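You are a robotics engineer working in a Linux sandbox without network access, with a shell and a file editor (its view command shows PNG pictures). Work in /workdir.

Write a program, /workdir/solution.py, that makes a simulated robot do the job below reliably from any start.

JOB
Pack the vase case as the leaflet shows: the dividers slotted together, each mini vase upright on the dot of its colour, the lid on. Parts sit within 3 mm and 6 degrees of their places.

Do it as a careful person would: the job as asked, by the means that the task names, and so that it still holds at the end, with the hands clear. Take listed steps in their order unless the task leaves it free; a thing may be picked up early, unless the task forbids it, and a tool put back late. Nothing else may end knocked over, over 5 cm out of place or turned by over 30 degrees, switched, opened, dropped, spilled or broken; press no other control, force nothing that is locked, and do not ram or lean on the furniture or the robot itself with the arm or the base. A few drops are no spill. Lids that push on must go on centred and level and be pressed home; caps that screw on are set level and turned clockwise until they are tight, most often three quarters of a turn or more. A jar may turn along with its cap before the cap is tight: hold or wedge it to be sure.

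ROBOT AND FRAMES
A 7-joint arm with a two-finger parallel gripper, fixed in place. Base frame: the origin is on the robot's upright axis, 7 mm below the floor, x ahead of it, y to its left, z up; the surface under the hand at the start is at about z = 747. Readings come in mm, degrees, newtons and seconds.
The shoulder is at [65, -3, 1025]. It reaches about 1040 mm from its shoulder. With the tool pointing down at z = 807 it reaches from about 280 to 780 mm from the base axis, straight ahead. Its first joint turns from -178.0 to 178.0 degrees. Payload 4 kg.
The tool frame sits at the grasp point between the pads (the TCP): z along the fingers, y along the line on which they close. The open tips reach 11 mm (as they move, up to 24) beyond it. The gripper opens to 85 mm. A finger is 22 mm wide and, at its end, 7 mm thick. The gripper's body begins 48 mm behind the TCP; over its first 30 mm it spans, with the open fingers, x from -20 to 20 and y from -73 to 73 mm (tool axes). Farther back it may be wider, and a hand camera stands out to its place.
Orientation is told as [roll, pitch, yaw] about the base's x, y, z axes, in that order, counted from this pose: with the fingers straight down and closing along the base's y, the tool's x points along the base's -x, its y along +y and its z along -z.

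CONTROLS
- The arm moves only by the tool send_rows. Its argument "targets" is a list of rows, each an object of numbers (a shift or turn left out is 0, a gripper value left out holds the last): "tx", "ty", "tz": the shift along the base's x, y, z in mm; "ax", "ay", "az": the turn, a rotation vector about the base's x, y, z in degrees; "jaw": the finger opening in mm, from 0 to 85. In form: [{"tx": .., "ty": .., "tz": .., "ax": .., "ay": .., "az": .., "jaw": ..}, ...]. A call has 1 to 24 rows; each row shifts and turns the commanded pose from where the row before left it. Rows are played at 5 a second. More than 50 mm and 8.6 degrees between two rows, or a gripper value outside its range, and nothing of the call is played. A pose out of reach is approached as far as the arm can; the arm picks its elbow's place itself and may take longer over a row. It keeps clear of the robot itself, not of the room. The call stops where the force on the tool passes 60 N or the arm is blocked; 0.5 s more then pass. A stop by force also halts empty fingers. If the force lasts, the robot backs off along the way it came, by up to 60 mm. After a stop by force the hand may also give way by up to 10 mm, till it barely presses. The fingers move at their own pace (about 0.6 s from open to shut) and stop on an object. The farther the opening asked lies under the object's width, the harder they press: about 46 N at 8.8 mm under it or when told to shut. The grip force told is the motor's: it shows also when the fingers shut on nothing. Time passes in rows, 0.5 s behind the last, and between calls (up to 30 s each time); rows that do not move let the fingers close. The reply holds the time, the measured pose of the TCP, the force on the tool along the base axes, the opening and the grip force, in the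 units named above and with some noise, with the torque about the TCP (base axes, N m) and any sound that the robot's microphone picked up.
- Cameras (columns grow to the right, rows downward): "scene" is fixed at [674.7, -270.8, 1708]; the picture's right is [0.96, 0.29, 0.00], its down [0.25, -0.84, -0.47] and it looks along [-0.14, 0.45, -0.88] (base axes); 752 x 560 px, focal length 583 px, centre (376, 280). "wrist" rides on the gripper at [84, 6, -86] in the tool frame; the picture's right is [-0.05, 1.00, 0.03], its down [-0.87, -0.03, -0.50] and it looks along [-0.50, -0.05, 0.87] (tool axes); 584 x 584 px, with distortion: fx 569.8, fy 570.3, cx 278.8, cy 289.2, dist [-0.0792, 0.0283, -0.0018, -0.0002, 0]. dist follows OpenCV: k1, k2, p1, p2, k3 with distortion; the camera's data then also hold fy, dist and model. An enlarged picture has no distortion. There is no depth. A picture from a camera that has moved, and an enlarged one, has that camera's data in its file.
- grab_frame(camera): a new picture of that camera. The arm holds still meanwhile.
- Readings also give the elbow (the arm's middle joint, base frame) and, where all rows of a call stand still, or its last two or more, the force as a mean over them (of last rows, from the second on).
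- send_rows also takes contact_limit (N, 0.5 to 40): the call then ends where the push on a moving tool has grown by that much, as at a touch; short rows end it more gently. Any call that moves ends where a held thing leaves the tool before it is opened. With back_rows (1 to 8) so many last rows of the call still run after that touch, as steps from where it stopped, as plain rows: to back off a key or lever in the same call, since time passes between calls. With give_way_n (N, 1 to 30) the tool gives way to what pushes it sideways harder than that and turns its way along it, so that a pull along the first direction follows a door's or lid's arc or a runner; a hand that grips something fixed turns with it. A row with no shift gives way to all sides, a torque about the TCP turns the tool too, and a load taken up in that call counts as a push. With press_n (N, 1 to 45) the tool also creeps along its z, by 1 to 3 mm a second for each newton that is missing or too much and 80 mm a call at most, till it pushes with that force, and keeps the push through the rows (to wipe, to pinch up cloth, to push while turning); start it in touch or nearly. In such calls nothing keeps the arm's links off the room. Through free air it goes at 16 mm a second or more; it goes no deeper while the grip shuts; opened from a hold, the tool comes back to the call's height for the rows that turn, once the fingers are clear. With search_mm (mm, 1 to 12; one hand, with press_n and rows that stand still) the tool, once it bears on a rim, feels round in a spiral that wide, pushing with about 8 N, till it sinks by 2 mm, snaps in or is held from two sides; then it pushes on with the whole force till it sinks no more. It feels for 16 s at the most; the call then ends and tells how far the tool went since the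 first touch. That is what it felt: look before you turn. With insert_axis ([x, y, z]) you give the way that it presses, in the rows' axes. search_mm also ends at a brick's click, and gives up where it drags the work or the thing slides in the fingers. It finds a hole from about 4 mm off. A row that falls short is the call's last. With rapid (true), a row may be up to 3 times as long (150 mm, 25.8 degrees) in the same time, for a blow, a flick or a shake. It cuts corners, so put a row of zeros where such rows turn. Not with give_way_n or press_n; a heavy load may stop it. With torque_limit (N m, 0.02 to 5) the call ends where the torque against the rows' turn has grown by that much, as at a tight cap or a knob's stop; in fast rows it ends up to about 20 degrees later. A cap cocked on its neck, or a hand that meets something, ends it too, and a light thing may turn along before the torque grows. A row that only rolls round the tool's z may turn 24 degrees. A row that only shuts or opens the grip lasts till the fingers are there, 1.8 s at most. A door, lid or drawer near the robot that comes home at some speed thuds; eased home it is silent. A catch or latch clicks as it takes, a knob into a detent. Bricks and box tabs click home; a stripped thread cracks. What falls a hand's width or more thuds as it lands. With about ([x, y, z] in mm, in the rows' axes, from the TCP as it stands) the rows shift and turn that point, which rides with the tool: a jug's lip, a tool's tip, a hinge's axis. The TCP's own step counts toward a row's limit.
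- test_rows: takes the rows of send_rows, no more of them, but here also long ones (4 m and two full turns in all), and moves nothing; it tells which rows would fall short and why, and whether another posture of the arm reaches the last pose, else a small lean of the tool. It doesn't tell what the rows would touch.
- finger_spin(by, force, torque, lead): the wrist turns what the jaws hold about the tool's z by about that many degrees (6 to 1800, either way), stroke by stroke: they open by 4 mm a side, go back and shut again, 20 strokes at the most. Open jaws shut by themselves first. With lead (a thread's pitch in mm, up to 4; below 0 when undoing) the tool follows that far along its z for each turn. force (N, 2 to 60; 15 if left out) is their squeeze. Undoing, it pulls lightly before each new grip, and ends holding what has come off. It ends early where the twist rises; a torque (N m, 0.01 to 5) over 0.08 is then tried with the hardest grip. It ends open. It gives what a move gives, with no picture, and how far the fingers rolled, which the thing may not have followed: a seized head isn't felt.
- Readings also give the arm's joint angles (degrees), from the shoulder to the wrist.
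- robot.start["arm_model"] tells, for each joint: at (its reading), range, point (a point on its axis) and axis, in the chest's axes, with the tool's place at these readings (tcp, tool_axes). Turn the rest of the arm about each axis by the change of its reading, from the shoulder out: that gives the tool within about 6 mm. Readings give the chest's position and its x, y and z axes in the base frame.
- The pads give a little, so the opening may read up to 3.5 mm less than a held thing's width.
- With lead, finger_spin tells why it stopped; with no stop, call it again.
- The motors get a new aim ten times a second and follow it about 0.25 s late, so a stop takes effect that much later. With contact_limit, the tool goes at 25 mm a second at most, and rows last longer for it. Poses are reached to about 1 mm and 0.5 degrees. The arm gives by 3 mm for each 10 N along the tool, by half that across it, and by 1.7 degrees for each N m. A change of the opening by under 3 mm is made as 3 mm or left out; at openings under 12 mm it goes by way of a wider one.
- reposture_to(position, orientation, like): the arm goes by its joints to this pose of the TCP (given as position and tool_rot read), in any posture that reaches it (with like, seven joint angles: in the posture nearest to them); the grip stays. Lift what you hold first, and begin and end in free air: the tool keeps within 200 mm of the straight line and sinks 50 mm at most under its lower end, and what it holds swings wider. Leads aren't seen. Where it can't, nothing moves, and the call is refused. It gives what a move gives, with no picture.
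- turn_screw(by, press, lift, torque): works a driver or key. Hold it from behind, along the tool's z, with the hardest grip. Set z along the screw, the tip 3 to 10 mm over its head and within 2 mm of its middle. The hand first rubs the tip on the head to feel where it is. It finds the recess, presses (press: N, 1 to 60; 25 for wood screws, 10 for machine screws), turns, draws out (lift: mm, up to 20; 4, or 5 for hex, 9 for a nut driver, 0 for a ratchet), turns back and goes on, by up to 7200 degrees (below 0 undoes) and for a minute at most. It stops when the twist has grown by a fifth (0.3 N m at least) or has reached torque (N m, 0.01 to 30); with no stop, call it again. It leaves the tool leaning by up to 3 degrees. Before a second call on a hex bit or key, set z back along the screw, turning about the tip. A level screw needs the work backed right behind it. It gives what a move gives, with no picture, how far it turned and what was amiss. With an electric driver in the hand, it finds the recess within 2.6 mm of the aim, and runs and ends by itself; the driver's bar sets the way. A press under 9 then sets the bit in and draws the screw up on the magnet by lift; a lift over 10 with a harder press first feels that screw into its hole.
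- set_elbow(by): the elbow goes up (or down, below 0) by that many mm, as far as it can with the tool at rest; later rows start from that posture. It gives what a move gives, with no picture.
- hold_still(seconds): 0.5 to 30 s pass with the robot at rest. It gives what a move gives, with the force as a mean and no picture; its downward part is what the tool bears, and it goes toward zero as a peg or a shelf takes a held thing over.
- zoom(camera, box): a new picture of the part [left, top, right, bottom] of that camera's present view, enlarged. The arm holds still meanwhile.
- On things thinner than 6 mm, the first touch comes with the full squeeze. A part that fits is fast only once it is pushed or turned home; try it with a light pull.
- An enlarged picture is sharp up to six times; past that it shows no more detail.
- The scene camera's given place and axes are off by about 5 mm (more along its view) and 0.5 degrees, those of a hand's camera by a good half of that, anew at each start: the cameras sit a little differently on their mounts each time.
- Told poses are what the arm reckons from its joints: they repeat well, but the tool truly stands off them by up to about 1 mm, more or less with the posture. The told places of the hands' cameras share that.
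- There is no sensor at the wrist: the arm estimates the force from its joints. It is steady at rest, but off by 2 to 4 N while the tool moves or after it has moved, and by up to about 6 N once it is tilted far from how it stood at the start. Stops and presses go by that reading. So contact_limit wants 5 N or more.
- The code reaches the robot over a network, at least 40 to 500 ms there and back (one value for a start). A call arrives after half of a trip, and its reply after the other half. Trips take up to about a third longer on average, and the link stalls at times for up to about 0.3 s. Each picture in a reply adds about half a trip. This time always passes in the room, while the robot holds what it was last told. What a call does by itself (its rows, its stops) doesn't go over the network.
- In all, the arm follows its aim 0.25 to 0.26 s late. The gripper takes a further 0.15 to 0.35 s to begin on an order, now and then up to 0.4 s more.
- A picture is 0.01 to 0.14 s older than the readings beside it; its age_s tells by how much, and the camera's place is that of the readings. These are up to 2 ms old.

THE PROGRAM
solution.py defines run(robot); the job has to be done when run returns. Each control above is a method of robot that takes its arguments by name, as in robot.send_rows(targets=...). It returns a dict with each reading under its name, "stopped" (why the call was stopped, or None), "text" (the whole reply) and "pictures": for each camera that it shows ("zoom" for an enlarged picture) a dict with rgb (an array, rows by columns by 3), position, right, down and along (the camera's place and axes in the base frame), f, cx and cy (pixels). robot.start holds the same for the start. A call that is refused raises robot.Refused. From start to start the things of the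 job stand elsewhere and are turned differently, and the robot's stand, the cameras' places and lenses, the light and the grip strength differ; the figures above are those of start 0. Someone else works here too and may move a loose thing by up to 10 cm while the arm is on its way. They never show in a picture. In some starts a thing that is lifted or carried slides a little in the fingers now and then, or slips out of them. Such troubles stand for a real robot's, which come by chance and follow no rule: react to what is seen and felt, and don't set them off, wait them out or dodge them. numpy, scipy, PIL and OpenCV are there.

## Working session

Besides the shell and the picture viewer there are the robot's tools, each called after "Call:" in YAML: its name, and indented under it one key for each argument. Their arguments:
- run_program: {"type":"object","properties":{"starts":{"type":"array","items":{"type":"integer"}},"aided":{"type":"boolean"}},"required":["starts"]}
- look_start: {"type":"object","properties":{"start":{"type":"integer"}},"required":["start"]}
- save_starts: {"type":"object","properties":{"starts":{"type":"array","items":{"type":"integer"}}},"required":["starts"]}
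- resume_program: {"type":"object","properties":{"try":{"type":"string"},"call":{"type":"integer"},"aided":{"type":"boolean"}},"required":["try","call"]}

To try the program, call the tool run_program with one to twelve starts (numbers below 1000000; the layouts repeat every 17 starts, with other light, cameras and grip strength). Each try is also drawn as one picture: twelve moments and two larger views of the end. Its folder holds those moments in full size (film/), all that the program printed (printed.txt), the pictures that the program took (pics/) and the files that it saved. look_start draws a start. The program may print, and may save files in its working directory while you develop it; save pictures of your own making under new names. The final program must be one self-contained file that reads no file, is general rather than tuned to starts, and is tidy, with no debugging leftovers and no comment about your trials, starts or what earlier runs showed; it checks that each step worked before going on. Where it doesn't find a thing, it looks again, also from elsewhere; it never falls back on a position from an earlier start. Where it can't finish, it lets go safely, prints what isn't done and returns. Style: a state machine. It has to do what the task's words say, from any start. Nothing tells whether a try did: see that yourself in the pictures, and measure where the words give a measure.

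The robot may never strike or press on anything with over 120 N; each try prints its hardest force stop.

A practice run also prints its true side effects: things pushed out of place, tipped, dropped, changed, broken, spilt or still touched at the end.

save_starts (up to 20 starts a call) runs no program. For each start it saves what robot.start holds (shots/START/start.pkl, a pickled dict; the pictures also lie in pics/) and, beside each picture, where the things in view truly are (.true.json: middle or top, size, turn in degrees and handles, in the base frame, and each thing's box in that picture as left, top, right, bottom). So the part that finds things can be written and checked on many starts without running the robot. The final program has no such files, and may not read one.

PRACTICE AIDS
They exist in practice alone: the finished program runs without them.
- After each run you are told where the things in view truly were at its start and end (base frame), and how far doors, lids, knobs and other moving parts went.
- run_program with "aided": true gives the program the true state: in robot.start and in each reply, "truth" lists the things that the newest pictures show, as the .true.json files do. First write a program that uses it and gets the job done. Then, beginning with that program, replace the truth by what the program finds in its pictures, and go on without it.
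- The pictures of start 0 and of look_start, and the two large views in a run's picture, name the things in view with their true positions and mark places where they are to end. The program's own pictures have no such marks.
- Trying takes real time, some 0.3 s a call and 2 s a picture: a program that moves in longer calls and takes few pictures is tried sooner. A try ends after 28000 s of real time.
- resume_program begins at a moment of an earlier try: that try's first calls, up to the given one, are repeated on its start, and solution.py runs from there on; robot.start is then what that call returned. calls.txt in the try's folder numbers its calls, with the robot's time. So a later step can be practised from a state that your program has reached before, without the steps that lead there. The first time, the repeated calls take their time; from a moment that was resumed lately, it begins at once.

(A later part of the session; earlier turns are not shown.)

```bash
cd /workdir && cat src/f_world.py src/g_plan.py
```

```text
# ------------------------------------------------------------------- world

MAP_STEP = 5.0
ARM_RANGE = 1100.0
SEAT_DISTANCE, SEAT_ANGLE = 2.6, 5.3  # what the job allows, less the error of measuring


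def blueness(view, points):
    """How much bluer than red the view shows the points; NaN for those outside it."""
    pixels = view.project(points)[0]
    red, green, blue = sample(view.rgb, pixels).transpose(2, 0, 1)
    return np.where(view.frames(pixels), np.log((blue + 0.04) / (red + 0.04)), np.nan)


class World:
    """What is known about the board and the things on it."""

    def __init__(self, level):
        self.level = level  # height of the board's top
        self.board, self.board_half, self.fixed = shift(Z * level), BOARD_SIZE / 2, []
        self.case = Case(1.0)
        self.parts = []
        self.held = None
        axis = np.arange(-ARM_RANGE, ARM_RANGE, MAP_STEP)
        self.grid = np.stack(np.meshgrid(axis, axis, level), axis=-1)[:, :, 0]
        self.bare = np.zeros(self.grid.shape[:2], bool)

    def find_board(self, views):
        """The board is the blue patch of its size; its y axis points away from the robot."""
        self.grid[..., 2] = self.level
        blue = np.fmax.reduce([blueness(view, self.grid) for view in views])
        in_range = norm(self.grid[..., :2], axis=-1) < ARM_RANGE
        options = []
        for threshold in np.arange(-0.2, 0.9, 0.05):
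            patches, count = ndimage.label(ndimage.binary_opening((blue > threshold) & in_range, iterations=2))
            if count:
                patch = patches == np.bincount(patches.ravel())[1:].argmax() + 1
                middle, size, yaw = cv2.minAreaRect(self.grid[patch][:, :2].astype(np.float32))
                misfit = abs(np.sort(size)[::-1] - BOARD_SIZE * self.case.shape.scale).sum()
                pose = shift([*middle, self.level]) @ turn(Z * (yaw + 90 * (size[0] < size[1])))
                options.append((misfit, misfit - 0.02 * patch.sum(), pose, patch))
        options = [option for option in options if option[0] < 120]
        if not options:
            return False
        _, _, pose, self.bare = min(options, key=lambda option: option[1])
        self.board = pose @ turn(Z * 180 * (pose[:3, 1] @ place_of(pose) < 0))
        self.board_half = BOARD_SIZE * self.case.shape.scale / 2
        self.fixed = self.furniture()
        return True

    def unpack_kit(self, view, pose, scale):
        """Lists the parts in the leaflet's order, with their seats in the case."""
        self.level = self.board[2, 3] = pose[2, 3]
        self.case = Case(scale)
        self.case.pose, self.case.missing = pose, False
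        table = self.case.colour_table(view, pose, self)
        self.case.colours = [VASE_ORDER[column] for column in linear_sum_assignment(-table)[1]]
        floor = shift(Z * FLOOR * scale)
        self.parts = [Divider("long divider", scale, floor, crosswise=False)]
        self.parts += [Divider(f"{which} short divider", scale, floor @ shift(X * x * scale) @ turn(Z * 90), crosswise=True)
                       for which, x in (("first", -CELL / 2), ("second", CELL / 2))]
        self.parts += [Vase(colour, scale, shift(CELLS[self.case.colours.index(colour)] * scale)) for colour in VASE_ORDER]
        self.parts += [Lid(scale, shift(Z * LEDGE * scale))]

    def on_table(self, points):
        return (abs(apply(inverse(self.board), points)[..., :2]) < self.board_half + [220, 100]).all(axis=-1)

    def in_case(self, point):
        if not self.parts:
            return False
        return (abs(apply(inverse(self.case.pose), point)[:2]) < INSIDE * self.case.shape.scale).all()

    def grounds(self, part, point):
        """The heights at which a part may stand at this point, the likelier first."""
        if part is not self.case and self.in_case(point):
            return [self.case.pose[2, 3] + FLOOR * self.case.shape.scale]
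        beyond = (abs(apply(inverse(self.board), point)[:2]) - self.board_half).max()
        return [z for z, there in ((self.level, beyond < 10), (self.level - BOARD_THICKNESS, beyond > -10)) if there]

    def mark_height(self, colour):
        """The height at which a cell shows its colour: that of its dot, or of its vase."""
        packed = any(part.packed and part.name.startswith(colour) for part in self.parts)
        return self.level + FLOOR + 42 * packed

    def seat_of(self, part):
        return self.case.pose @ part.seat

    def things(self, *but):
        return [part for part in [self.case, *self.parts] if not part.missing and part not in (*but, self.held)]

    def blockers(self, part):
        return [(solid, other.pose) for other in self.things(part) for solid in other.shape.opaque]

    def put(self, part, pose):
        """Notes where a part is; what is packed goes with the case."""
        if part is self.case:
            for other in self.parts:
                if other.packed:
                    other.pose = pose @ inverse(part.pose) @ other.pose
        part.pose, part.missing = pose, False

    def settled(self, view, part, sighting):
        """A part that seems to stand upright on the ground is fitted as doing so."""
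        for level in self.grounds(part, place_of(sighting.pose)):
            if lean_of(sighting.pose) < 5 and abs(sighting.pose[2, 3] - level) < 4.5:
                foot = view.on_level(view.project(place_of(sighting.pose))[0], level)
                guess = part.standing(foot, heading(sighting.pose[:3, 0]))
                upright = fit(view, part.shape, guess, FLAT_ON_BOARD, 3, self.blockers(part))
                if upright.support > sighting.support - 0.08:
                    return upright
        return sighting

    def taken(self, part, pose):
        """Whether another thing is known to be where this sighting puts the part."""
        inner = apply(pose, part.shape.middle + 0.8 * (part.shape.corners - part.shape.middle))
        for other in self.things(part):
            local = apply(inverse(other.pose), inner)
            if np.mean(np.min([solid.distance(local) for solid in other.shape.solids], axis=0) < 1.5) > 0.5:
                return True
        return False

    def discover(self, view, part):
        """Searches a whole view for a part. Returns whether it is there."""
        for sighting in part.sightings(view, self):
            if sighting.support < part.needed - 0.25:
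                continue
            before = part.pose, part.missing
            self.put(part, sighting.pose)
            sighting = part.refit(view, self) if self.parts else sighting
            if sighting.support > part.needed and sighting.shown > 0.45 and not self.taken(part, sighting.pose):
                self.put(part, sighting.pose)
                return True
            self.put(part, before[0])
            part.missing = before[1]
        return False

    def locate(self, view, part, least_shown=0.4):
        """Finds a part in a view, where it was or elsewhere. Returns whether it is there."""
        if part.pose is not None:
            sighting = part.refit(view, self)
            unmoved = not part.missing and max(gap(sighting.pose, part.pose)) < 2
            if sighting.support > part.needed + (-0.05 if unmoved else 0.1) and sighting.shown > least_shown:
                self.put(part, sighting.pose)
                return True
        return self.discover(view, part)

    def sits_right(self, view, part):
        """Whether the view shows a part in its seat."""
        seat, blockers = part.shape.twin_near(self.seat_of(part), part.pose), self.blockers(part)
        seated = best_of(fit(view, part.seated_shape, seat, part.seat_play, span, blockers, axes=seat) for span in (3, 8))
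        if seated.support < part.needed - 0.1:
            return False
        free = fit(view, part.seated_shape, seated.pose, part.seat_play + [0, 0, 4, 0, 1, 0], 3, blockers, axes=seat)
        self.put(part, free.pose if free.pose[2, 3] > seat[2, 3] + SEAT_DISTANCE else seated.pose)
        distance, angle = gap(seat, part.pose)
        return distance < SEAT_DISTANCE and angle < SEAT_ANGLE

    def review(self, view, but=None):
        """Notices loose things that are no longer where they were."""
        for part in self.things(but):
            if not part.packed and view.shows(apply(part.pose, part.shape.corners)).mean() > 0.8:
                sighting = part.refit(view, self)
                if sighting.shown > 0.7 and sighting.support < part.needed - 0.2:
                    part.missing = not self.discover(view, part)

    def furniture(self):
        """Board, table, and the slope that the leaflet may fill behind the board."""
        x, y = self.board_half
        slope = [(side * 900, y + back, z) for side in (-1, 1) for back, z in ((5, -9), (200, 265), (400, 265), (400, -9))]
        return [Solid(box((-x, x), (-y, y), (-100, 0))), Solid(slope),
                Solid(box((-x - 400, x + 400), (-y - 90, y + 600), (-100, -BOARD_THICKNESS)))]

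    def clearance(self, points, *but):
        """How near the points come to the furniture or to a thing."""
        local = apply(inverse(self.board), points)
        nearest = min((solid.distance(local).min() for solid in self.fixed), default=local[:, 2].min())
        for part in self.things(*but):
            near = points[norm(points - part.shape.centre(part.pose), axis=1) < part.shape.radius + max(nearest, 0)]
            if len(near):
                local = apply(inverse(part.pose), near)
                nearest = min(nearest, *(solid.distance(local).min() for solid in part.shape.solids))
        return nearest

    def free_places(self, part, count=3):
        """Roomy places on the bare board, at an easy reach, where a part can be put down."""
        room = ndimage.distance_transform_edt(ndimage.binary_closing(self.bare)) * MAP_STEP
        points, room = self.grid[room > 35], room[room > 35] + 25
        for other in self.things(part):
            local = apply(inverse(other.pose), points + Z * 3)
            room = np.min([room, *(solid.distance(local) for solid in other.shape.solids)], axis=0)
        worth = np.minimum(room, 110) - 0.5 * np.maximum(abs(norm(points[:, :2], axis=1) - 590) - 70, 0)
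        places = []
        for point in points[room > part.shape.radius][np.argsort(-worth[room > part.shape.radius])]:
            if len(places) < count and all(norm(point - place) > 70 for place in places):
                places.append(point * [1, 1, 0] + Z * self.level)
        return places


def calibrate(shots, case):
    """Solves for the wrist camera's offset on its mount, the case's pose and the kit's scale.

    `shots` are (view, sighting) pairs of the empty case from several sides.
    Also returns the worst view's error in mm.
    """
    lines = []
    for view, sighting in shots:
        on_dots = sighting.match.hits(sighting.pose) & (sighting.match.owners == 0)
        twin = inverse(case.shape.twin_near(sighting.pose, case.pose)) @ sighting.pose
        lines.append((view.told, apply(twin, sighting.match.points[on_dots]) / case.shape.scale,
                      sighting.match.planes[on_dots] @ view.pose[:3, :3]))

    def unpack(x):
        return displacement(x[:6]), case.pose @ displacement(x[6:12]), 1 + x[12] / 100

    def misses(x):
        correction, pose, scale = unpack(x)
        return [(apply(inverse(told @ correction) @ pose, points * scale) * planes).sum(axis=1)
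                for told, points, planes in lines]

    doubt = np.array([8, 8, 8, 1, 1, 1, 100, 100, 100, 0.3, 0.3, 100, 10])
    x = least_squares(lambda x: np.concatenate([*misses(x), x / doubt]), np.zeros(13), loss="soft_l1", f_scale=0.5).x
    return *unpack(x), max(math.sqrt(np.mean(miss ** 2)) for miss in misses(x))


# ---------------------------------------------------------------- planning

STANDOFF = 50.0  # length of the straight approach to a part
TRAVEL_HEIGHT = 78.0  # of the lowest point of hand and load, over the board


@functools.lru_cache(maxsize=None)
def hand_points(opening):
    spacings = [3, 6, 10] * 2 + [16] * 5
    return np.vstack([solid.skin(spacing) for solid, spacing in zip(hand_solids(opening), spacings)])


@dataclass
class Plan:
    grasp: Grasp
    goal: np.ndarray  # where the part is to go
    final: bool  # whether that is its seat, or a place at which to take it anew


class Planner:
    """Chooses grasps, viewpoints and routes that the arm reaches without touching anything."""

    def __init__(self, arm, world):
        self.arm, self.world = arm, world

    def room(self, pose, opening, *but):
        return self.world.clearance(apply(pose, hand_points(round(opening))), *but)

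    def strain(self, pose, opening, part, least_room=0.8):
        """What it costs to work on a part at a tool pose; infinite where the arm cannot."""
        way = [pose @ shift(-Z * share * STANDOFF) for share in (0, 0.3, 1)]
        if not all(map(self.arm.reaches, way)):
            return math.inf
        room = min(self.room(step, opening, part) for step in way)
        if room < least_room:
            return math.inf
        twist = abs(self.arm.posture(pose)[6])
        lean = angle_between(pose[:3, 2], -Z)
        stretched = not self.arm.reaches(shift(Z * 50) @ way[-1])
        return 60 / np.clip(room, 0.5, 8) + 0.05 * twist + max(twist - 120, 0) + 0.02 * lean ** 2 + 25 * stretched

    def choose(self, part):
        """The best way to take a part to its seat or, failing that, nearer to it."""
        holds = [(grasp.cost + self.strain(grasp.at(part.pose), grasp.opened, part), grasp) for grasp in part.grasps]
        return self.deliver(part, sorted((hold for hold in holds if hold[0] < math.inf), key=lambda hold: hold[0]))

    def deliver(self, part, holds):
        """The best plan for any of these (cost, grasp) pairs."""
        seats = [self.world.seat_of(part) @ twin for twin in part.shape.symmetries]
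        for goals in [seats, *part.stopovers(self.world.free_places(part))]:
            best, least = None, math.inf
            for (cost, grasp), goal in itertools.product(holds, goals):
                if cost < least:
                    cost += self.strain(goal @ grasp.tool, grasp.loose, part)
                    if cost < least:
                        best, least = Plan(grasp, goal, goals is seats), cost
            if best:
                return best
        raise Trouble(f"the hand has no room to move the {part.name}")

    def viewpoint(self, mount, target, distance, side, slant):
        """The tool pose nearest to one that shows the target from that side and slant."""
        bearing = heading(target - self.arm.shoulder)
        changes = itertools.product((0, 60, 120), range(-160, 181, 20), range(-70, 31, 10))
        for farther, around, over in sorted(changes, key=lambda c: 0.4 * c[0] + 0.3 * abs(c[1]) + abs(c[2])):
            pose = (shift(target) @ turn(Z * (bearing + side + around)) @ turn(Y * (slant + over)) @ turn(Z * 90)
                    @ DOWN @ shift(-Z * (distance + farther)) @ turn(X * -7) @ inverse(mount))
            if self.arm.reaches(pose) and self.room(pose, WIDE_OPEN) > 30:
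                return pose
        raise Trouble("there is no viewpoint in reach")

    def route(self, goal, points):
        """Corners of a way up, across and down that keeps the points of hand and load clear."""
        start = self.arm.aim
        for height in self.world.level + TRAVEL_HEIGHT + np.arange(0, 250, 25):
            up, over = (self.arm.drawn_in(shift(Z * max(height - apply(pose, points)[:, 2].min(), 0)) @ pose)
                        for pose in (start, goal))
            if all(self.world.clearance(apply(pose, points)) > 12 for pose in self.arm.line(up, over, 30)):
                return [up, up, over, over, goal]
        raise Trouble("there is no free way")
```

```bash
cd /workdir && cat src/h_packer.py
```

```text
# ----------------------------------------------------------- state machine

MAX_SETBACKS = 10  # for each part, and for the survey
# Where the camera aims beside the case, and from what distance, side and slant.
CALIBRATION_VIEWS = (((0, 0, 0), 220, -110, 25), ((0, 0, 0), 300, -50, 40), ((90, 0, 0), 330, 0, 20),
                     ((-90, 0, 0), 330, 0, 20), ((0, 0, 0), 200, 0, 0), ((0, 90, 0), 330, 0, 20),
                     ((0, -90, 0), 330, 0, 20), ((0, 0, 0), 215, 50, 38), ((0, 0, 0), 220, 110, 20))


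class State(Enum):
    SURVEY = auto()
    CALIBRATE = auto()
    CHOOSE = auto()
    FIND = auto()
    GRASP = auto()
    CARRY = auto()
    SEAT = auto()
    RELEASE = auto()
    CHECK = auto()
    RECOVER = auto()
    GIVE_UP = auto()
    DONE = auto()


class Packer:
    """Each state is a method of its name that returns the next state, or raises Trouble."""

    def __init__(self, robot):
        self.robot = robot
        self.arm = Arm(robot)
        self.world = World(TABLE_HEIGHT + BOARD_THICKNESS)
        self.planner = Planner(self.arm, self.world)
        self.mount = inverse(self.arm.pose) @ View(robot.start["pictures"]["wrist"]).told
        self.correction = np.eye(4)
        self.overview = []
        self.part, self.plan = None, None
        self.in_hand = None  # the held part in the tool frame
        self.setbacks = collections.Counter()

    def run(self):
        state = State.SURVEY
        while state is not State.DONE:
            if self.setbacks[self.part] >= MAX_SETBACKS:
                state = State.GIVE_UP
            try:
                state = getattr(self, state.name.lower())()
            except (Trouble, self.robot.Refused) as trouble:
                print(f"{state.name}: {trouble}")
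                self.setbacks[self.part] += 1
                state = State.RECOVER

    # Moving and looking

    def travel(self, goal):
        points = hand_points(round(self.arm.jaw))
        if self.world.held:
            points = np.vstack([points, apply(self.in_hand, self.part.shape.skin)])
        nearby = max(gap(self.arm.aim, goal)) < 12
        self.arm.move(*([goal] if nearby else self.planner.route(goal, points)), stride=25 if self.world.held else 45)

    def look(self):
        view = View(self.robot.grab_frame(camera="wrist")["pictures"]["wrist"], self.correction)
        self.arm.pose = view.told @ inverse(self.mount)
        view.hand = [(solid, self.arm.pose) for solid in hand_solids(self.arm.opening)[:6]]
        if self.world.held:
            self.watch_load(view)
        return view

    def look_at(self, target, distance, side, slant):
        self.travel(self.planner.viewpoint(self.mount, target, distance, side, slant))
        return self.look()

    def watch_load(self, view):
        """Measures how the part sits in the fingers."""
        part, tool = self.part, self.arm.pose
        sighting = part.refit_held(view, tool, self.in_hand, self.world.blockers(part))
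        if sighting.support > part.needed - 0.15:
            self.in_hand = inverse(tool) @ sighting.pose
        part.pose = tool @ self.in_hand
        view.hand += [(solid, part.pose) for solid in part.shape.opaque]

    def sweep(self, side=0):
        """Overlapping views of the whole board and its surroundings."""
        for share in (-0.8, 0, 0.8):
            yield self.look_at(apply(self.world.board, X * share * self.world.board_half[0]), 500, side, 10)

    def search(self, part):
        """Looks for a part where it was, around there, and then everywhere, from changing sides."""
        for side in (0, 70, -70):
            nearby = [] if part.pose is None else [place_of(part.pose) * [1, 1, 0] + Z * self.world.level]
            for view in itertools.chain((self.look_at(spot, 400, side, 20) for spot in nearby), self.sweep(side)):
                self.world.review(view, but=part)
                if self.world.locate(view, part):
                    return
        part.missing = True
        raise Trouble(f"the {part.name} is not to be seen")

    def take_stock(self, views):
        """Finds all loose things; the dividers last, for the lid's edges resemble them."""
        loose = [part for part in self.world.parts if not part.packed]
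        for part in sorted(loose, key=lambda part: isinstance(part, Divider)):
            any(self.world.locate(view, part) for view in views)

    def inspect(self, part, around=0):
        """Takes a close look at a part, after searching for it if need be."""
        for change in (around, around + 60):
            if part.missing:
                self.search(part)
            target = part.shape.centre(part.pose)
            side = part.best_side(heading(target - self.arm.shoulder)) + change
            view = self.look_at(target, 190 + 1.4 * part.shape.radius, side, part.best_slant)
            self.world.review(view, but=part)
            if self.world.locate(view, part):
                return view
            part.missing = True
        raise Trouble(f"the {part.name} is not clear to see")

    # States

    def survey(self):
        """Finds the board, looking around for it if need be, and the case on the board."""
        views = []
        for bearing in (0, 35, 70, -35, -70, None):
            views.append(View(self.robot.grab_frame(camera="scene")["pictures"]["scene"]))
            if self.world.find_board(views):
                break
            if bearing is None:
                raise Trouble("the board is not to be seen")
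            views.append(self.look_at(apply(turn(Z * bearing), [600, 0, TABLE_HEIGHT]), 550, 0, 10))
        self.overview = list(self.sweep(side=30 * (self.setbacks[None] % 3)))
        if not any(self.world.discover(view, self.world.case) for view in self.overview):
            raise Trouble("the case is not to be seen")
        return State.CALIBRATE

    def calibrate(self):
        """Views the case from all round, to learn its size and height and how the camera sits."""
        world, shots = self.world, []
        for beside, *wish in CALIBRATION_VIEWS:
            view = self.look_at(place_of(world.case.pose) + beside, *wish)
            for rough in world.case.sightings(view, world)[:1]:
                sighting = fit(view, world.case.shape, rough.pose, UNSURE, 3)
                if sighting.support > world.case.needed:
                    shots.append((view, sighting))
        if len(shots) < 6:
            raise Trouble("the case is not clear to see")
        correction, pose, scale, error = calibrate(shots, world.case)
        if error > 0.8:
            raise Trouble("the views of the case do not agree")
        self.correction = correction
        for view in [*self.overview, shots[0][0]]:
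            view.pose = view.told @ correction
        world.unpack_kit(shots[0][0], pose, scale)
        world.find_board(self.overview)
        self.take_stock(self.overview)
        return State.CHOOSE

    def choose(self):
        self.part = next((part for part in self.world.parts if not part.packed), None)
        return State.FIND if self.part else State.DONE

    def find(self):
        """Looks at the next part; after repeated setbacks, at everything."""
        if self.setbacks[self.part] % 3 == 2:
            self.inspect(self.world.case)
            self.take_stock(list(self.sweep()))
        self.inspect(self.part)
        self.arm.raise_elbow()
        return State.GRASP

    def grasp(self):
        arm, world, part = self.arm, self.world, self.part
        self.plan = self.planner.choose(part)
        grasp, planned = self.plan.grasp, part.pose
        arm.jaw = grasp.opened
        self.travel(grasp.at(planned) @ shift(-Z * STANDOFF))
        if not world.locate(self.look(), part, least_shown=0.25) or max(gap(part.pose, planned)) > 8:
            grasp.cost += 10
            raise Trouble(f"the {part.name} is no longer where it was")
        tool = grasp.at(part.pose)
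        arm.move(tool @ shift(-Z * (STANDOFF - 5)))
        if arm.feel(tool, stride=3) and gap(arm.pose, tool)[0] > 2:
            grasp.cost += 100
            raise Trouble(f"the fingers met something on their way to the {part.name}")
        arm.set_jaw(grasp.shut)
        if not grasp.holds(arm.opening):
            grasp.cost += 30
            raise Trouble(f"the fingers missed the {part.name}")
        world.held, self.in_hand = part, inverse(grasp.tool)
        part.origin = tool @ self.in_hand
        arm.move(shift(Z * 20) @ arm.aim, stride=5)
        return State.CARRY

    def goal(self):
        """The tool pose that puts the held part where it is to go."""
        if self.plan.final:
            self.plan.goal = self.part.shape.twin_near(self.world.seat_of(self.part), self.plan.goal)
        return self.plan.goal @ inverse(self.in_hand)

    def height(self):
        """How far the held part is above its goal."""
        return (self.arm.pose @ self.in_hand)[2, 3] - self.plan.goal[2, 3]

    def sight_goal(self, view):
        """Finds the case in the view. Returns how far aside and askew the held part is."""
        case = self.world.case
        if self.plan.final and not self.world.locate(view, case, least_shown=0.1):
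            case.missing = True
            raise Trouble("the case is no longer where it was")
        self.goal()
        offset = place_of(self.part.pose) - place_of(self.plan.goal)
        return norm(offset[:2]), gap(self.part.pose, self.plan.goal)[1]

    def gauge_divider(self):
        """Holds the divider's tip in front of a dot, where it shows clearly, to see whether it has slid."""
        case, part = self.world.case, self.part
        for _ in range(3):
            tool = shift(Z * part.hover) @ self.goal()
            eye, tip = place_of(tool @ self.mount @ self.correction), apply(tool, part.tip(self.in_hand))
            dots = apply(case.pose, CELLS * case.shape.scale)
            ways = dots - (eye + (tip - eye) * (dots[0, 2] - eye[2]) / (tip[2] - eye[2]))
            nearest, before = norm(ways, axis=1).argmin(), case.pose
            self.travel(shift(ways[nearest]) @ tool)
            view = self.look()
            self.sight_goal(view)
            if max(gap(case.pose, before)) < 3:
                slide = part.slide(view, self.arm.pose, self.in_hand, case.colours[nearest])
                self.in_hand = shift(X * slide) @ self.in_hand
                if abs(slide) < 4:
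                    return
        raise Trouble(f"the {part.name} does not keep still in the fingers")

    def carry(self):
        """Brings the part over its goal, and looks until part and case are in line."""
        part = self.part
        if self.world.case.missing:
            self.inspect(self.world.case)
        for _ in range(5):
            grasp = replace(self.plan.grasp, tool=inverse(self.in_hand))
            if not self.workable():
                self.plan = self.planner.deliver(part, [(0, grasp)])
            if isinstance(part, Divider) and self.plan.final:
                self.gauge_divider()
            self.travel(shift(Z * part.hover) @ self.goal())
            if max(self.sight_goal(self.look())) < 3 and self.workable():
                return State.SEAT
        raise Trouble(f"the {part.name} does not come to rest over its place")

    def workable(self):
        """Whether the hand has room at the goal, the way the part now sits in it."""
        return self.planner.strain(self.goal(), self.plan.grasp.width, self.part, least_room=-1) < math.inf

    def seat(self):
        """Lowers the part. Where it lands on an edge, it is rubbed till it drops in."""
        arm, part = self.arm, self.part
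        for _ in range(3):
            goal = self.goal()
            arm.move(shift(Z * min(self.height() + 2, part.hover - 4)) @ goal, stride=2)
            arm.feel(shift(-Z) @ goal, stride=1.5)
            if self.height() > part.entered:
                self.rub(1 + 0.3 * min(self.setbacks[part], 6))
                arm.feel(shift(-Z) @ goal, stride=1.5)
            if self.height() > part.entered:
                raise Trouble(f"the {part.name} does not go down")
            aside, askew = self.sight_goal(self.look())
            if aside < part.tolerance and askew < 3.5:
                if part.press:
                    arm.feel(shift(-Z * 8) @ arm.aim, limit=part.press, stride=0.7)
                return State.RELEASE
        raise Trouble(f"the {part.name} does not line up with its place")

    def rub(self, width):
        touching = shift(Z * (self.height() - 1.2)) @ self.plan.goal
        self.arm.play([touching @ displacement(width * step) @ inverse(self.in_hand) for step in self.part.rubbing()])

    def release(self):
        arm, part = self.arm, self.part
        part.pose, self.world.held = arm.pose @ self.in_hand, None
        arm.play([shift(Z * (arm.pose[2, 3] - arm.aim[2, 3] - 0.3)) @ arm.aim])
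        arm.set_jaw(self.plan.grasp.loose)
        arm.move(arm.aim @ shift(-Z * STANDOFF), stride=8)
        self.setbacks[part] += not self.plan.final
        return State.CHECK if self.plan.final else State.FIND

    def check(self):
        """Looks over the part and the packed ones of its kind; those in doubt from two more sides."""
        world = self.world
        self.part.packed = True
        doubtful = [part for part in world.parts if part.packed and isinstance(part, type(self.part))]
        for around in (0, 70, -70):
            if doubtful:
                view = self.inspect(world.case, around)
                doubtful = [part for part in doubtful if not world.sits_right(view, part)]
        for part in doubtful:
            part.packed = False
        world.case.fill([part for part in world.parts if part.packed and isinstance(part, Vase)])
        if doubtful:
            raise Trouble(f"the {doubtful[0].name} does not sit right")
        return State.CHOOSE

    def recover(self):
        """Backs off, with the part if it is still in the fingers."""
        arm, world, part = self.arm, self.world, self.part
        arm.set_jaw(arm.jaw)
        dropped = world.held and not self.plan.grasp.holds(arm.opening)
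        if dropped:
            part.pose, part.missing, world.held = arm.pose @ self.in_hand, True, None
        if self.plan and not world.held:
            arm.set_jaw(max(arm.jaw, self.plan.grasp.loose))
        arm.move(arm.drawn_in(shift(Z * 30) @ arm.aim if world.held else arm.aim @ shift(-Z * 30)), stride=8)
        if world.held:
            return State.CARRY
        if dropped and world.in_case(place_of(part.pose)):
            return State.CHECK
        return State.CHOOSE if world.parts else State.SURVEY

    def give_up(self):
        """Puts back what is in the fingers, and tells what is not done."""
        with contextlib.suppress(Trouble, self.robot.Refused):
            if self.recover() is State.CARRY:
                tool = self.part.origin @ inverse(self.in_hand)
                self.travel(shift(Z * STANDOFF) @ tool)
                self.arm.feel(tool, stride=2)
                self.release()
        print("Not done:", ", ".join(part.name for part in self.world.parts if not part.packed) or "everything")
        return State.DONE


def run(robot):
    Packer(robot).run()
```

```bash
cd /workdir && cat dev/debug.py dev/ed.py dev/rp.py dev/t13.py dev/summ.py dev/brief.sh dev/seg.sh dev/raw.py; ls dev runs
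```

```text
# ================= dev only =================
import pickle, time, traceback, sys, io
np.set_printoptions(suppress=True, precision=2, linewidth=200)
LOG = open("log.txt", "w")
def log(*a):
    print(*a, file=LOG); LOG.flush()
_print = print
def print(*a, **k):
    if "file" in k or not str(a[0]).split(":")[0].isupper(): _print(*[str(x)[:400] for x in a], **k)
class Spy:
    def __init__(s, robot):
        s.robot, s.start, s.Refused, s.calls, s.truth, s.npic = robot, robot.start, robot.Refused, [], None, 0
    def __getattr__(s, name):
        def call(**k):
            try: r = getattr(s.robot, name)(**k)
            except s.Refused as e:
                s.calls.append((name, k, str(e))); log("   REFUSED", name, e); raise
            if r.get("pictures"): s.npic += 1; s.truth = r.get("truth")
            q = dict(r); q["pictures"] = {c: {a: b for a, b in p.items() if a != "rgb"} for c, p in (r.get("pictures") or {}).items()}
            s.calls.append((name, k, q))
            if name in ("grab_frame", "zoom"): log(f"   #{len(s.calls)} pic {s.npic}")
            else: log(f"   #{len(s.calls)} {name} n={len(k.get('targets', []))} lim={k.get('contact_limit')} t={r.get('t')} p={r.get('position')} r={r.get('tool_rot')} F={r.get('contact_force')} w={r.get('gripper_width')} {r.get('finger_force')}N", r["stopped"] or "", r.get("heard") or "")
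            return r
        return call
def truth_of(spy, part):
    T = collections.defaultdict(list)
    for t in spy.truth or []: T[t["name"]].append(t)
    key = {"case": "vase case", "lid": "lid"}.get(part.name, " ".join(part.name.split()[-2:-1]))
    ts = [t for k, tt in T.items() for t in tt if key in k and "board" not in k and (part.name != "case" or k == "vase case")]
    return min(ts, key=lambda t: norm(part.shape.centre(part.pose) - t["centre"])) if ts and part.pose is not None else None
def versus(spy, part):
    t = truth_of(spy, part)
    if not t: return ""
    n = 360 / len(part.shape.symmetries)
    return f"ERR {part.shape.centre(part.pose) - t['centre']} yaw {(heading(part.pose[:, 0]) - t['yaw'] + n / 2) % n - n / 2:.1f} lean {lean_of(part.pose):.1f}/{t['tilt']}"
_fit, _cal, FITS, LAST = fit, calibrate, [], [0]
def fit(view, shape, guess, *a, **k):
    s = _fit(view, shape, guess, *a, **k); who = sys._getframe(1).f_code.co_name
    LAST[0] = max(LAST[0], s.support)
    if who not in ("<genexpr>", "recognise", "<listcomp>"):
        d = inverse(guess) @ s.pose
        W = PACKER.world; name = next((p.name for p in W.parts if p.shape is shape), "case")
        FITS.append(dict(n=len(PACKER.robot.calls), who=who, name=name, guess=guess, pose=s.pose, sup=s.support, shown=s.shown))
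        log(f"      fit {who} {shape.groups[0].paint} sup {s.support:.2f} shown {s.shown:.2f} n {len(s.match.points)} d {place_of(d)} {turn_of(d)}")
    return s
def calibrate(*a):
    r = _cal(*a); log("CAL", place_of(r[0]), turn_of(r[0]), place_of(r[1]), round(lean_of(r[1]), 2), r[2:]); return r
def run(robot):
    spy = Spy(robot); P = Packer(spy); t0 = time.process_time(); globals()["PACKER"] = P
    def wrapstate(name):
        f = getattr(P, name)
        def g():
            log(f"{name.upper()} {P.part.name if P.part else ''} cpu {time.process_time() - t0:.0f}")
            try: return f()
            except Trouble as e:
                log(f"  TROUBLE #{len(spy.calls)} {name}:", str(e)[:90]); raise
            finally:
                if name in ("find", "carry", "check") and P.part.pose is not None: log("  =", P.part.name, place_of(P.part.pose), versus(spy, P.part))
                if name in ("calibrate", "carry", "check") and P.world.case.pose is not None: log("  = case", place_of(P.world.case.pose), versus(spy, P.world.case))
                if name == "grasp" and P.plan: log("  plan", place_of(P.plan.grasp.tool), f"pitch {angle_between(P.plan.grasp.tool[:3, 2], -Z):.0f}", P.plan.grasp.width, P.plan.final)
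                if name == "seat": d = inverse(P.plan.goal) @ P.arm.pose @ P.in_hand; log("  seated", place_of(d), turn_of(d))
        setattr(P, name, g)
    wl, sr = P.watch_load, P.world.sits_right
    def watch_load(view):
        before = P.in_hand; wl(view); part = P.part; t = truth_of(spy, part); tool = P.arm.pose
        m = Match(view, part.shape, part.pose, 1, []) if 0 else None
        nominal = part.shape.centre(inverse(P.plan.grasp.tool)); d = P.in_hand @ P.plan.grasp.tool
        FITS.append(dict(n=len(spy.calls), who="load", name=part.name, guess=tool @ before, pose=part.pose, sup=LAST[0], shown=0))
        log("      load", part.name.split()[0], "est", part.shape.centre(P.in_hand) - nominal, turn_of(d), f"sup {LAST[0]:.2f}", *(("true", apply(inverse(tool), t["centre"]) - nominal, t["tilt"], f"/{lean_of(part.pose):.1f}") if t else ()), "KEPT" if before is P.in_hand else "")
    def sits_right(view, part):
        LAST[0] = 0; r = sr(view, part); FITS.append(dict(n=len(spy.calls), who="sits", name=part.name, guess=part.pose, pose=part.pose, sup=LAST[0], shown=r))
        d = inverse(part.shape.twin_near(P.world.seat_of(part), part.pose)) @ part.pose; log("      sits", part.name.split()[0], r, f"{LAST[0]:.2f}", place_of(d).round(1), turn_of(d).round(1)); return r
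    P.watch_load = lambda view: (LAST.__setitem__(0, 0), watch_load(view)); P.world.sits_right = sits_right
    for cls in (Part, Divider):
        def refit(part, view, world, fo=cls.__dict__["refit"]):
            g = part.pose; s = fo(part, view, world); d = inverse(g) @ s.pose; who = sys._getframe(1).f_code.co_name
            if who == "refit": return s
            FITS.append(dict(n=len(spy.calls), who="follow", name=part.name, guess=g, pose=s.pose, sup=s.support, shown=s.shown))
            if who != "review" or s.support < part.needed: log(f"      {who} {part.name.split()[0]} sup {s.support:.2f} shown {s.shown:.2f} d {place_of(d).round(1)} {turn_of(d).round(1)}")
            return s
        cls.refit = refit
    def slide(part, *a, f=Divider.slide):
        r = f(part, *a); log(f"      gauge {r:.1f} {a[-1]}"); return r
    Divider.slide = slide
    for st in State:
        if st is not State.DONE: wrapstate(st.name.lower())
    try: P.run()
    except Exception: log(traceback.format_exc()); print(traceback.format_exc()[-400:])
    finally:
        st = dict(robot.start); st["pictures"] = {c: {a: b for a, b in p.items() if a != "rgb"} for c, p in st["pictures"].items()}
        pickle.dump((st, spy.calls), open("calls.pkl", "wb")); pickle.dump(FITS, open("fits.pkl", "wb"))
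def sub(f,a,b,n=1):
    import glob; f=glob.glob(f'/workdir/src/{f}_*.py')[0] if len(f)==1 else f
    s=open(f).read(); assert a in s,(f,a); open(f,'w').write(s.replace(a,b,n))
def cut(f,a,b,new):
    import glob; f=glob.glob(f'/workdir/src/{f}_*.py')[0] if len(f)==1 else f
    s=open(f).read(); i=s.index(a); j=s.index(b,i+1) if b else len(s); open(f,'w').write(s[:i]+new+s[j:])
from tv import *
import re,os
class Run:
    def __init__(s,d):
        s.d=d=sorted(glob.glob(f'/workdir/runs/{d}'))[-1]; s.start,s.calls=pickle.load(open(d+'/calls.pkl','rb'))
        fs=[f for f in sorted(glob.glob(d+'/pics/*.png'),key=lambda f:int(os.path.basename(f).split('_')[0])) if '/000_' not in f]
        s.pics=[i+1 for i,c in enumerate(s.calls) if c[0] in('grab_frame','zoom')]; s.files=dict(zip(s.pics,fs))
        s.log=open(d+'/log.txt').read(); m=re.findall(r'CAL \[(.*?)\] \[(.*?)\] \[(.*?)\].*?float64\((.*?)\)',s.log)
        s.C=displacement(np.array((m[-1][0]+' '+m[-1][1]).split(),float)) if m else np.eye(4); s.k=float(m[-1][3]) if m else 1.; s.level=float(m[-1][2].split()[2]) if m else 756.
        p=dict(s.start['pictures']['wrist'],rgb=np.zeros((584,584,3),np.uint8)); s.mount=inverse(s.tool(s.start))@View(p).told
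        s.fits=pickle.load(open(d+'/fits.pkl','rb')) if os.path.exists(d+'/fits.pkl') else []
    def tool(s,r):
        P=shift(r['position']); P[:3,:3]=Rotation.from_euler('xyz',r['tool_rot'],degrees=True).as_matrix()@DOWN[:3,:3]; return P
    def pic(s,n):
        (c,p),=s.calls[n-1][2]['pictures'].items(); return c,dict(p,rgb=cv2.imread(s.files[n])[...,::-1].copy())
    def view(s,n):
        c,p=s.pic(n); v=View(p,s.C if c=='wrist' else np.eye(4)); r=s.calls[n-1][2]; v.truth=r.get('truth'); r=next((c[2] for c in s.calls[:n][::-1] if 'gripper_width' in c[2]),s.start); v.tool=v.told@inverse(s.mount) if c=='wrist' else s.tool(r)
        v.hand=[(h,v.tool) for h in hand_solids(r['gripper_width'])[:6]]; return v
    def shape(s,name):
        k=s.k
        return case_shape(k) if name=='case' else lid_shape(k) if name=='lid' else vase_shape(k,name.split()[0]) if 'vase' in name else Divider(name,k,None,'short' in name).shape
    def show(s,sel,out='/workdir/v/a.jpg',cols=4,size=380):
        ims=[]
        for f in s.fits:
            if sel(f):
                v=s.view(f['n']); sh=s.shape(f['name']); m=Match(v,sh,f['pose'],1,[]); im=crop(v,Sighting(f['pose'],0,0,0,m),size=size)
                cv2.putText(im,f"#{f['n']} {f['who']} {f['sup']:.2f}",(4,14),0,.5,(0,255,255),1); ims.append(im)
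        if out: mont(ims,out,cols)
        return ims
def tname(t):
    n=t['name']; return 'case' if n=='vase case' else 'lid' if 'lid' in n else n.replace(' mini','') if ('mini' in n or 'divider' in n) else None
def truth_things(R,v,cache={}):
    out=[]
    for t in v.truth:
        n=tname(t)
        if n and t['tilt']<5:
            if (R.d,n) not in cache: cache[R.d,n]=R.shape(n)
            sh=cache[R.d,n]; out.append((n,sh,shift(t['centre'])@turn(Z*t['yaw'])@shift(-sh.middle)))
    return out
def mkpart(R,name):
    k=R.k; return Case(k) if name=='case' else Lid(k,None) if name=='lid' else Vase(name.split()[0],k,None) if 'vase' in name else Divider(name,k,None,'short' in name)
def runs(pat): return [Run(os.path.basename(d)) for p in pat.split() for d in sorted(glob.glob(f'/workdir/runs/{p}*'))]
"""planner on true layouts"""
from tv import *
import json,sys,os
class Rb:
    def __init__(s,st): s.start=st
def setup(n):
    st=pickle.load(open(f'../shots/{n}/start.pkl','rb')); T=json.load(open(f'../shots/{n}/pics/000_scene.true.json'))['things']
    T+=[t for t in json.load(open(f'../shots/{n}/pics/000_wrist.true.json'))['things'] if not any(t['centre']==u['centre'] for u in T)]
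    P=Packer(Rb(st)); W=P.world; g=lambda k:[t for t in T if k in t['name']]
    c=[t for t in T if t['name']=='vase case'][0]; k=c['size'][0]/171.5; W.level=c['foot_top_z'][0]
    W.case=Case(k); ok=W.find_board([View(st['pictures']['scene'])])
    W.unpack_kit(View(st['pictures']['scene']),tpose(c),k)
    for p in W.parts:
        ts=g(p.name.split()[-2]) if p.name!='lid' else g('lid')
        if 'second' in p.name: ts=ts[1:]
        p.t=ts[0] if ts else None
        if ts: W.put(p,tpose(ts[0]))
    return P,ok
if __name__=='__main__':
  for n in sorted(map(int,os.listdir('../shots')),key=lambda n:(n%17,n)):
    P,ok=setup(n); W=P.world; out=[f"{n}",'' if ok else 'NOBOARD',f"case r{norm((place_of(W.case.pose)-P.arm.shoulder)[:2]):.0f}"]
    for p in W.parts:
        if p.t is None: out.append(p.name[:5]+'?'); continue
        if 'vase' not in p.name:
            d=place_of(p.pose)-P.arm.shoulder; s=f"{p.name[:3]} r{norm(d[:2]):.0f} a{abs((heading(p.pose[:,0])-heading(d)+90)%180-90):.0f}"
            try: pl=P.planner.choose(p); t=inverse(pl.grasp.tool); s+=f" x{t[0,3]:.0f}"+(f" p{180-lean_of(t):.0f}" if lean_of(t)<179 else '')+('' if pl.final else ' STOP')
            except Trouble: s+=' FAIL'
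            out.append(s)
        p.pose=W.seat_of(p); p.packed=True
    print(' | '.join(o for o in out if o))
"""summ.py run-number: verdict from the last truth (aided) + troubles"""
import sys,glob,re,pickle,numpy as np,itertools
for d in sorted(glob.glob(f'/workdir/runs/{sys.argv[1]}_start*'),key=lambda d:int(d.split('start')[-1])):
    log=open(d+'/log.txt').read(); tr=re.findall(r'TROUBLE (#\d+) (\w+): (.*)',log)
    def short(m): return re.sub(r'the arm did not arrive: (stopped in row \d+: )?','',m).replace('the ','').replace(' vase','').replace(' divider','')[:44]
    out=[f"{g[0][0]} {k[0]}:{k[1]}"+(f" x{len(g)}" if len(g)>1 else '') for k,g in ((k,list(g)) for k,g in itertools.groupby(tr,key=lambda t:(t[1],short(t[2]))))]
    sl=[]
    for m in re.finditer(r'#(\d+) pic \d+\n\s+load (\w+) est \[(.*?)\] \[(.*?)\] sup (\S+)(?: true \[(.*?)\] (\d+) /(\S+))?',log):
        e=np.array(m[3].split(),float); t=np.array(m[6].split(),float) if m[6] else e
        if np.abs(t).max()>2.5 or np.abs(t-e).max()>2.2 or (m[7] and abs(float(m[7])-float(m[8]))>2.5): sl.append(f"#{m[1]} {m[2]} e{e.round().astype(int)} t{t.round().astype(int)} {m[7] or ''}/{m[8] or ''}")
    print(d.split('/')[-1],'lid' if 'CHOOSE lid' in log else 'NOT DONE','CRASH' if 'Traceback' in log else '','heard:'+','.join(re.findall(r"N .*\['(\w+)",log)) if "['" in log else '','; '.join(out[:7]))
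    if sl: print('      slides:','; '.join(sl[:4]),len(sl))
#!/bin/bash
# brief.sh run_dir [pattern]
grep -E "${2:-^  (=|plan|in hand|seated|sits|TROUBLE)|^CAL}" /workdir/runs/$1/log.txt | cut -c1-${3:-130}
#!/bin/bash
# seg.sh run from to
sed -n "/^   #$2 /,/^   #$3 /p" /workdir/runs/$1/log.txt | grep -v "fit settled" | sed 's/  */ /g; s/send_rows //; s/lim=None //; s/ t=[0-9.]*//; s/, / /g; s/stopped in row/STOP/; s/the force on the tool changed.*/force/' | cut -c1-${4:-150}
"""raw.py size cols run:n,n run:n"""
from rp import *
import sys
ims=[]
for a in sys.argv[3:]:
    r,ns=a.split(':'); R=Run(r)
    for n in ns.split(','):
        n=min(p for p in R.pics if p>=int(n)); im=cv2.imread(R.files[n]); cv2.putText(im,f"{r.split('start')[-1]}:{n}",(4,24),0,.8,(0,255,255),2); ims.append(im)
mont(ims,'/workdir/v/a.jpg',int(sys.argv[2]),int(sys.argv[1]))
dev:
brief.sh
build.sh
cal0.npy
cal6.pkl
col.py
debug.py
e1.py
e2.py
e3.py
e4.py
ed.py
g1.py
geo.py
geo2.py
go.py
go2.py
grip_base.py
lib0.py
log4.pkl
mont.py
opt.py
raw.py
rp.py
seg.sh
summ.py
t1.py
t10.py
t11.py
t12.py
t13.py
t14.py
t15.py
t2.py
t3.py
t4.py
t5.py
t6.py
t7.py
t8.py
t9.py
tv.py

runs:
002_start0
003_start0
004_start0
005_start0
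006_start1
006_start10
006_start12
006_start13
006_start14
006_start16
006_start2
006_start22
006_start7
006_start8
007_start0
008_start0
009_start0
009_start3
009_start4
010_start0
010_start3
010_start4
011_start0
011_start1
011_start10
011_start13
011_start14
011_start2
011_start3
011_start5
011_start7
011_start8
013_start0
013_start1
013_start10
013_start12
013_start13
013_start14
013_start7
013_start8
014_start13
015_start13
016_start13
017_start13
018_start8
```

```bash
cd /workdir && dev/brief.sh 013_start8 "^(  = green|  plan)" | tail -40; cat dev/grip_base.py dev/g1.py
```

```text
  plan [-12.     0.    37.49] pitch 0 2 True
  plan [-25.     0.    37.49] pitch 0 2 True
  plan [25.   -0.   37.49] pitch 0 2 True
  plan [ 0.    0.   53.57] pitch 0 41.7617533382541 True
  plan [ 0.    0.   53.57] pitch 0 41.7617533382541 True
  plan [-2.45  2.45 50.95] pitch 15 41.7617533382541 True
  plan [ 0.    0.   53.57] pitch 0 41.7617533382541 True
  plan [ 0.    0.   53.57] pitch 0 41.7617533382541 True
  plan [ 2.45 -2.45 50.95] pitch 15 41.7617533382541 False
  plan [ 0.    0.   53.57] pitch 0 41.7617533382541 True
  = green vase [750.64 -47.07 763.23] ERR [-0.52 -0.32  0.29] yaw 5.9 lean 92.0/92
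  plan [-12.25   5.07  24.45] pitch 105 39.333744423239324 False
  = green vase [680.07  45.72 833.54] ERR [-1.1  -0.28  0.87] yaw 10.3 lean 93.6/92
  = green vase [680.79  45.96 773.1 ] ERR [-0.42 -0.28  2.19] yaw 6.5 lean 92.0/92
  plan [-12.68   5.25  28.  ] pitch 90 39.333744423239324 False
  = green vase [681.27  44.89 834.81] ERR [-0.93 -0.86  1.69] yaw 7.7 lean 92.4/93
  = green vase [681.62  45.33 772.59] ERR [-0.58 -0.97  1.71] yaw 6.3 lean 91.9/92
  plan [-12.68   5.25  28.  ] pitch 90 39.333744423239324 False
  = green vase [697.19  25.13 836.11] ERR [-0.01  0.03  2.12] yaw 6.9 lean 92.2/92
  = green vase [696.41  25.81 772.62] ERR [-0.79 -0.57  1.66] yaw 6.9 lean 92.1/92
  plan [-11.92   4.94  32.7 ] pitch 70 39.333744423239324 False
  = green vase [695.81  25.7  835.08] ERR [-1.39 -0.25  0.83] yaw 7.9 lean 92.7/93
  = green vase [697.34  25.92 772.08] ERR [ 0.14 -0.35  1.13] yaw 6.6 lean 92.1/92
  plan [-11.92   4.94  32.7 ] pitch 70 39.333744423239324 False
  = green vase [695.92  24.3  833.25] ERR [-1.29 -0.77  1.21] yaw 6.2 lean 92.3/92
  = green vase [698.18  25.05 772.49] ERR [-0.03 -0.35  1.59] yaw 6.6 lean 92.0/92
  plan [-12.68   5.25  28.  ] pitch 90 39.333744423239324 False
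  = green vase [676.32  49.3  833.7 ] ERR [-3.88 -0.77 -6.3 ] yaw 5.7 lean 92.2/90
  = green vase [678.69  51.2  772.79] ERR [-0.5  -0.42  1.86] yaw 6.3 lean 92.0/92
  plan [-12.68   5.25  28.  ] pitch 90 39.333744423239324 False
  = green vase [673.41  49.59 828.37] ERR [-3.73 -0.25 -5.67] yaw 12.2 lean 94.5/92
  = green vase [678.54  51.51 772.78] ERR [-0.66 -1.07  1.86] yaw 6.3 lean 92.0/92
  plan [-12.68   5.25  28.  ] pitch 90 39.333744423239324 False
  = green vase [676.47  49.67 833.56] ERR [ 0.27 -0.17  1.5 ] yaw 6.6 lean 92.3/93
  = green vase [676.36  50.85 772.52] ERR [-0.84 -0.57  1.64] yaw 6.6 lean 91.9/92
  plan [-12.68   5.25  28.  ] pitch 90 39.333744423239324 False
  = green vase [653.85  74.34 828.53] ERR [-3.3  -0.44 -5.42] yaw 11.3 lean 94.3/92
  = green vase [659.88  73.58 770.41] ERR [-0.34 -0.86  0.58] yaw -1.4 lean 89.6/89
  plan [-12.68   5.25  28.  ] pitch 90 39.333744423239324 False
  = green vase [656.51  75.21 833.49] ERR [-0.7  -0.65  1.67] yaw 5.2 lean 91.8/92

def stations(robot):
    arm=Arm(robot); T=robot.start['truth']; k=[t for t in T if t['name']=='vase case'][0]['size'][0]/171.5
    for t in T:
        if 'mini' not in t['name'] or t['tilt']>2: continue
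        P=shift([*t['centre'][:2],t['foot_top_z'][0]])@turn(Z*t['yaw'])
        others=[np.array(u['centre']) for u in T if u is not t and 'board' not in u['name']]
        c=[P@pinch(Z*(29*k+12),r,0,9,43*k) for r in (45,135,225,315)]
        c=[p for p in c if arm.reaches(p) and arm.reaches(shift(Z*70)@p)]
        if not c: continue
        p=max(c,key=lambda p:min(norm((apply(p,Y*s*40)-o)[:2]) for s in(-1,1) for o in others)-.05*abs(arm.posture(p)[6]))
        arm.jaw=60; arm.move(shift(Z*70)@p); arm.move(p,stride=10)
        yield arm,43*k
        arm.set_jaw(60); arm.aim=arm.pose.copy(); arm.move(shift(Z*70)@p,stride=10)
OUT=open('o.txt','w')
class Cracked(Exception): pass
def go(robot,jaws,move=0,**k):
    r=robot.send_rows(targets=[dict(jaw=float(w),tz=move*(-1)**i) for i,w in enumerate(jaws)],**k)
    print(f"{r['gripper_width']}/{r['finger_force']:.0f}{'!' if r.get('heard') else ''}{'S' if r['stopped'] else ''}",end=' ',file=OUT,flush=True)
    if r.get('heard'): print(file=OUT); raise Cracked
    return r
def run(robot):
    todo=iter(trials())
    for arm,w in stations(robot):
        print('VASE',round(w,1),file=OUT)
        try:
            for name,f in todo:
                print(name,end=': ',file=OUT); f(robot,w); print(file=OUT,flush=True)
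            return
        except Cracked: pass
def run(robot):
    def opn(w): robot.send_rows(targets=[dict(jaw=w+17)])
    def deep(w,i): go(robot,[w-5.2]*2); opn(w)
    def mid(w,i): go(robot,[w-3.2]*2); opn(w)
    def shallow(w,i): go(robot,[w-1.7]*2); opn(w)
    def light(w,i): go(robot,[w+1-.35*(i%8)]); opn(w-12)
    for (arm,w),(f,n) in zip(stations(robot),((deep,50),(mid,50),(shallow,40),(light,24))):
        print('w',round(w,1),file=OUT)
        try:
            for i in range(n): print(f.__name__,end=': ',file=OUT); f(w,i); print(file=OUT,flush=True)
        except Cracked: print(file=OUT)
```

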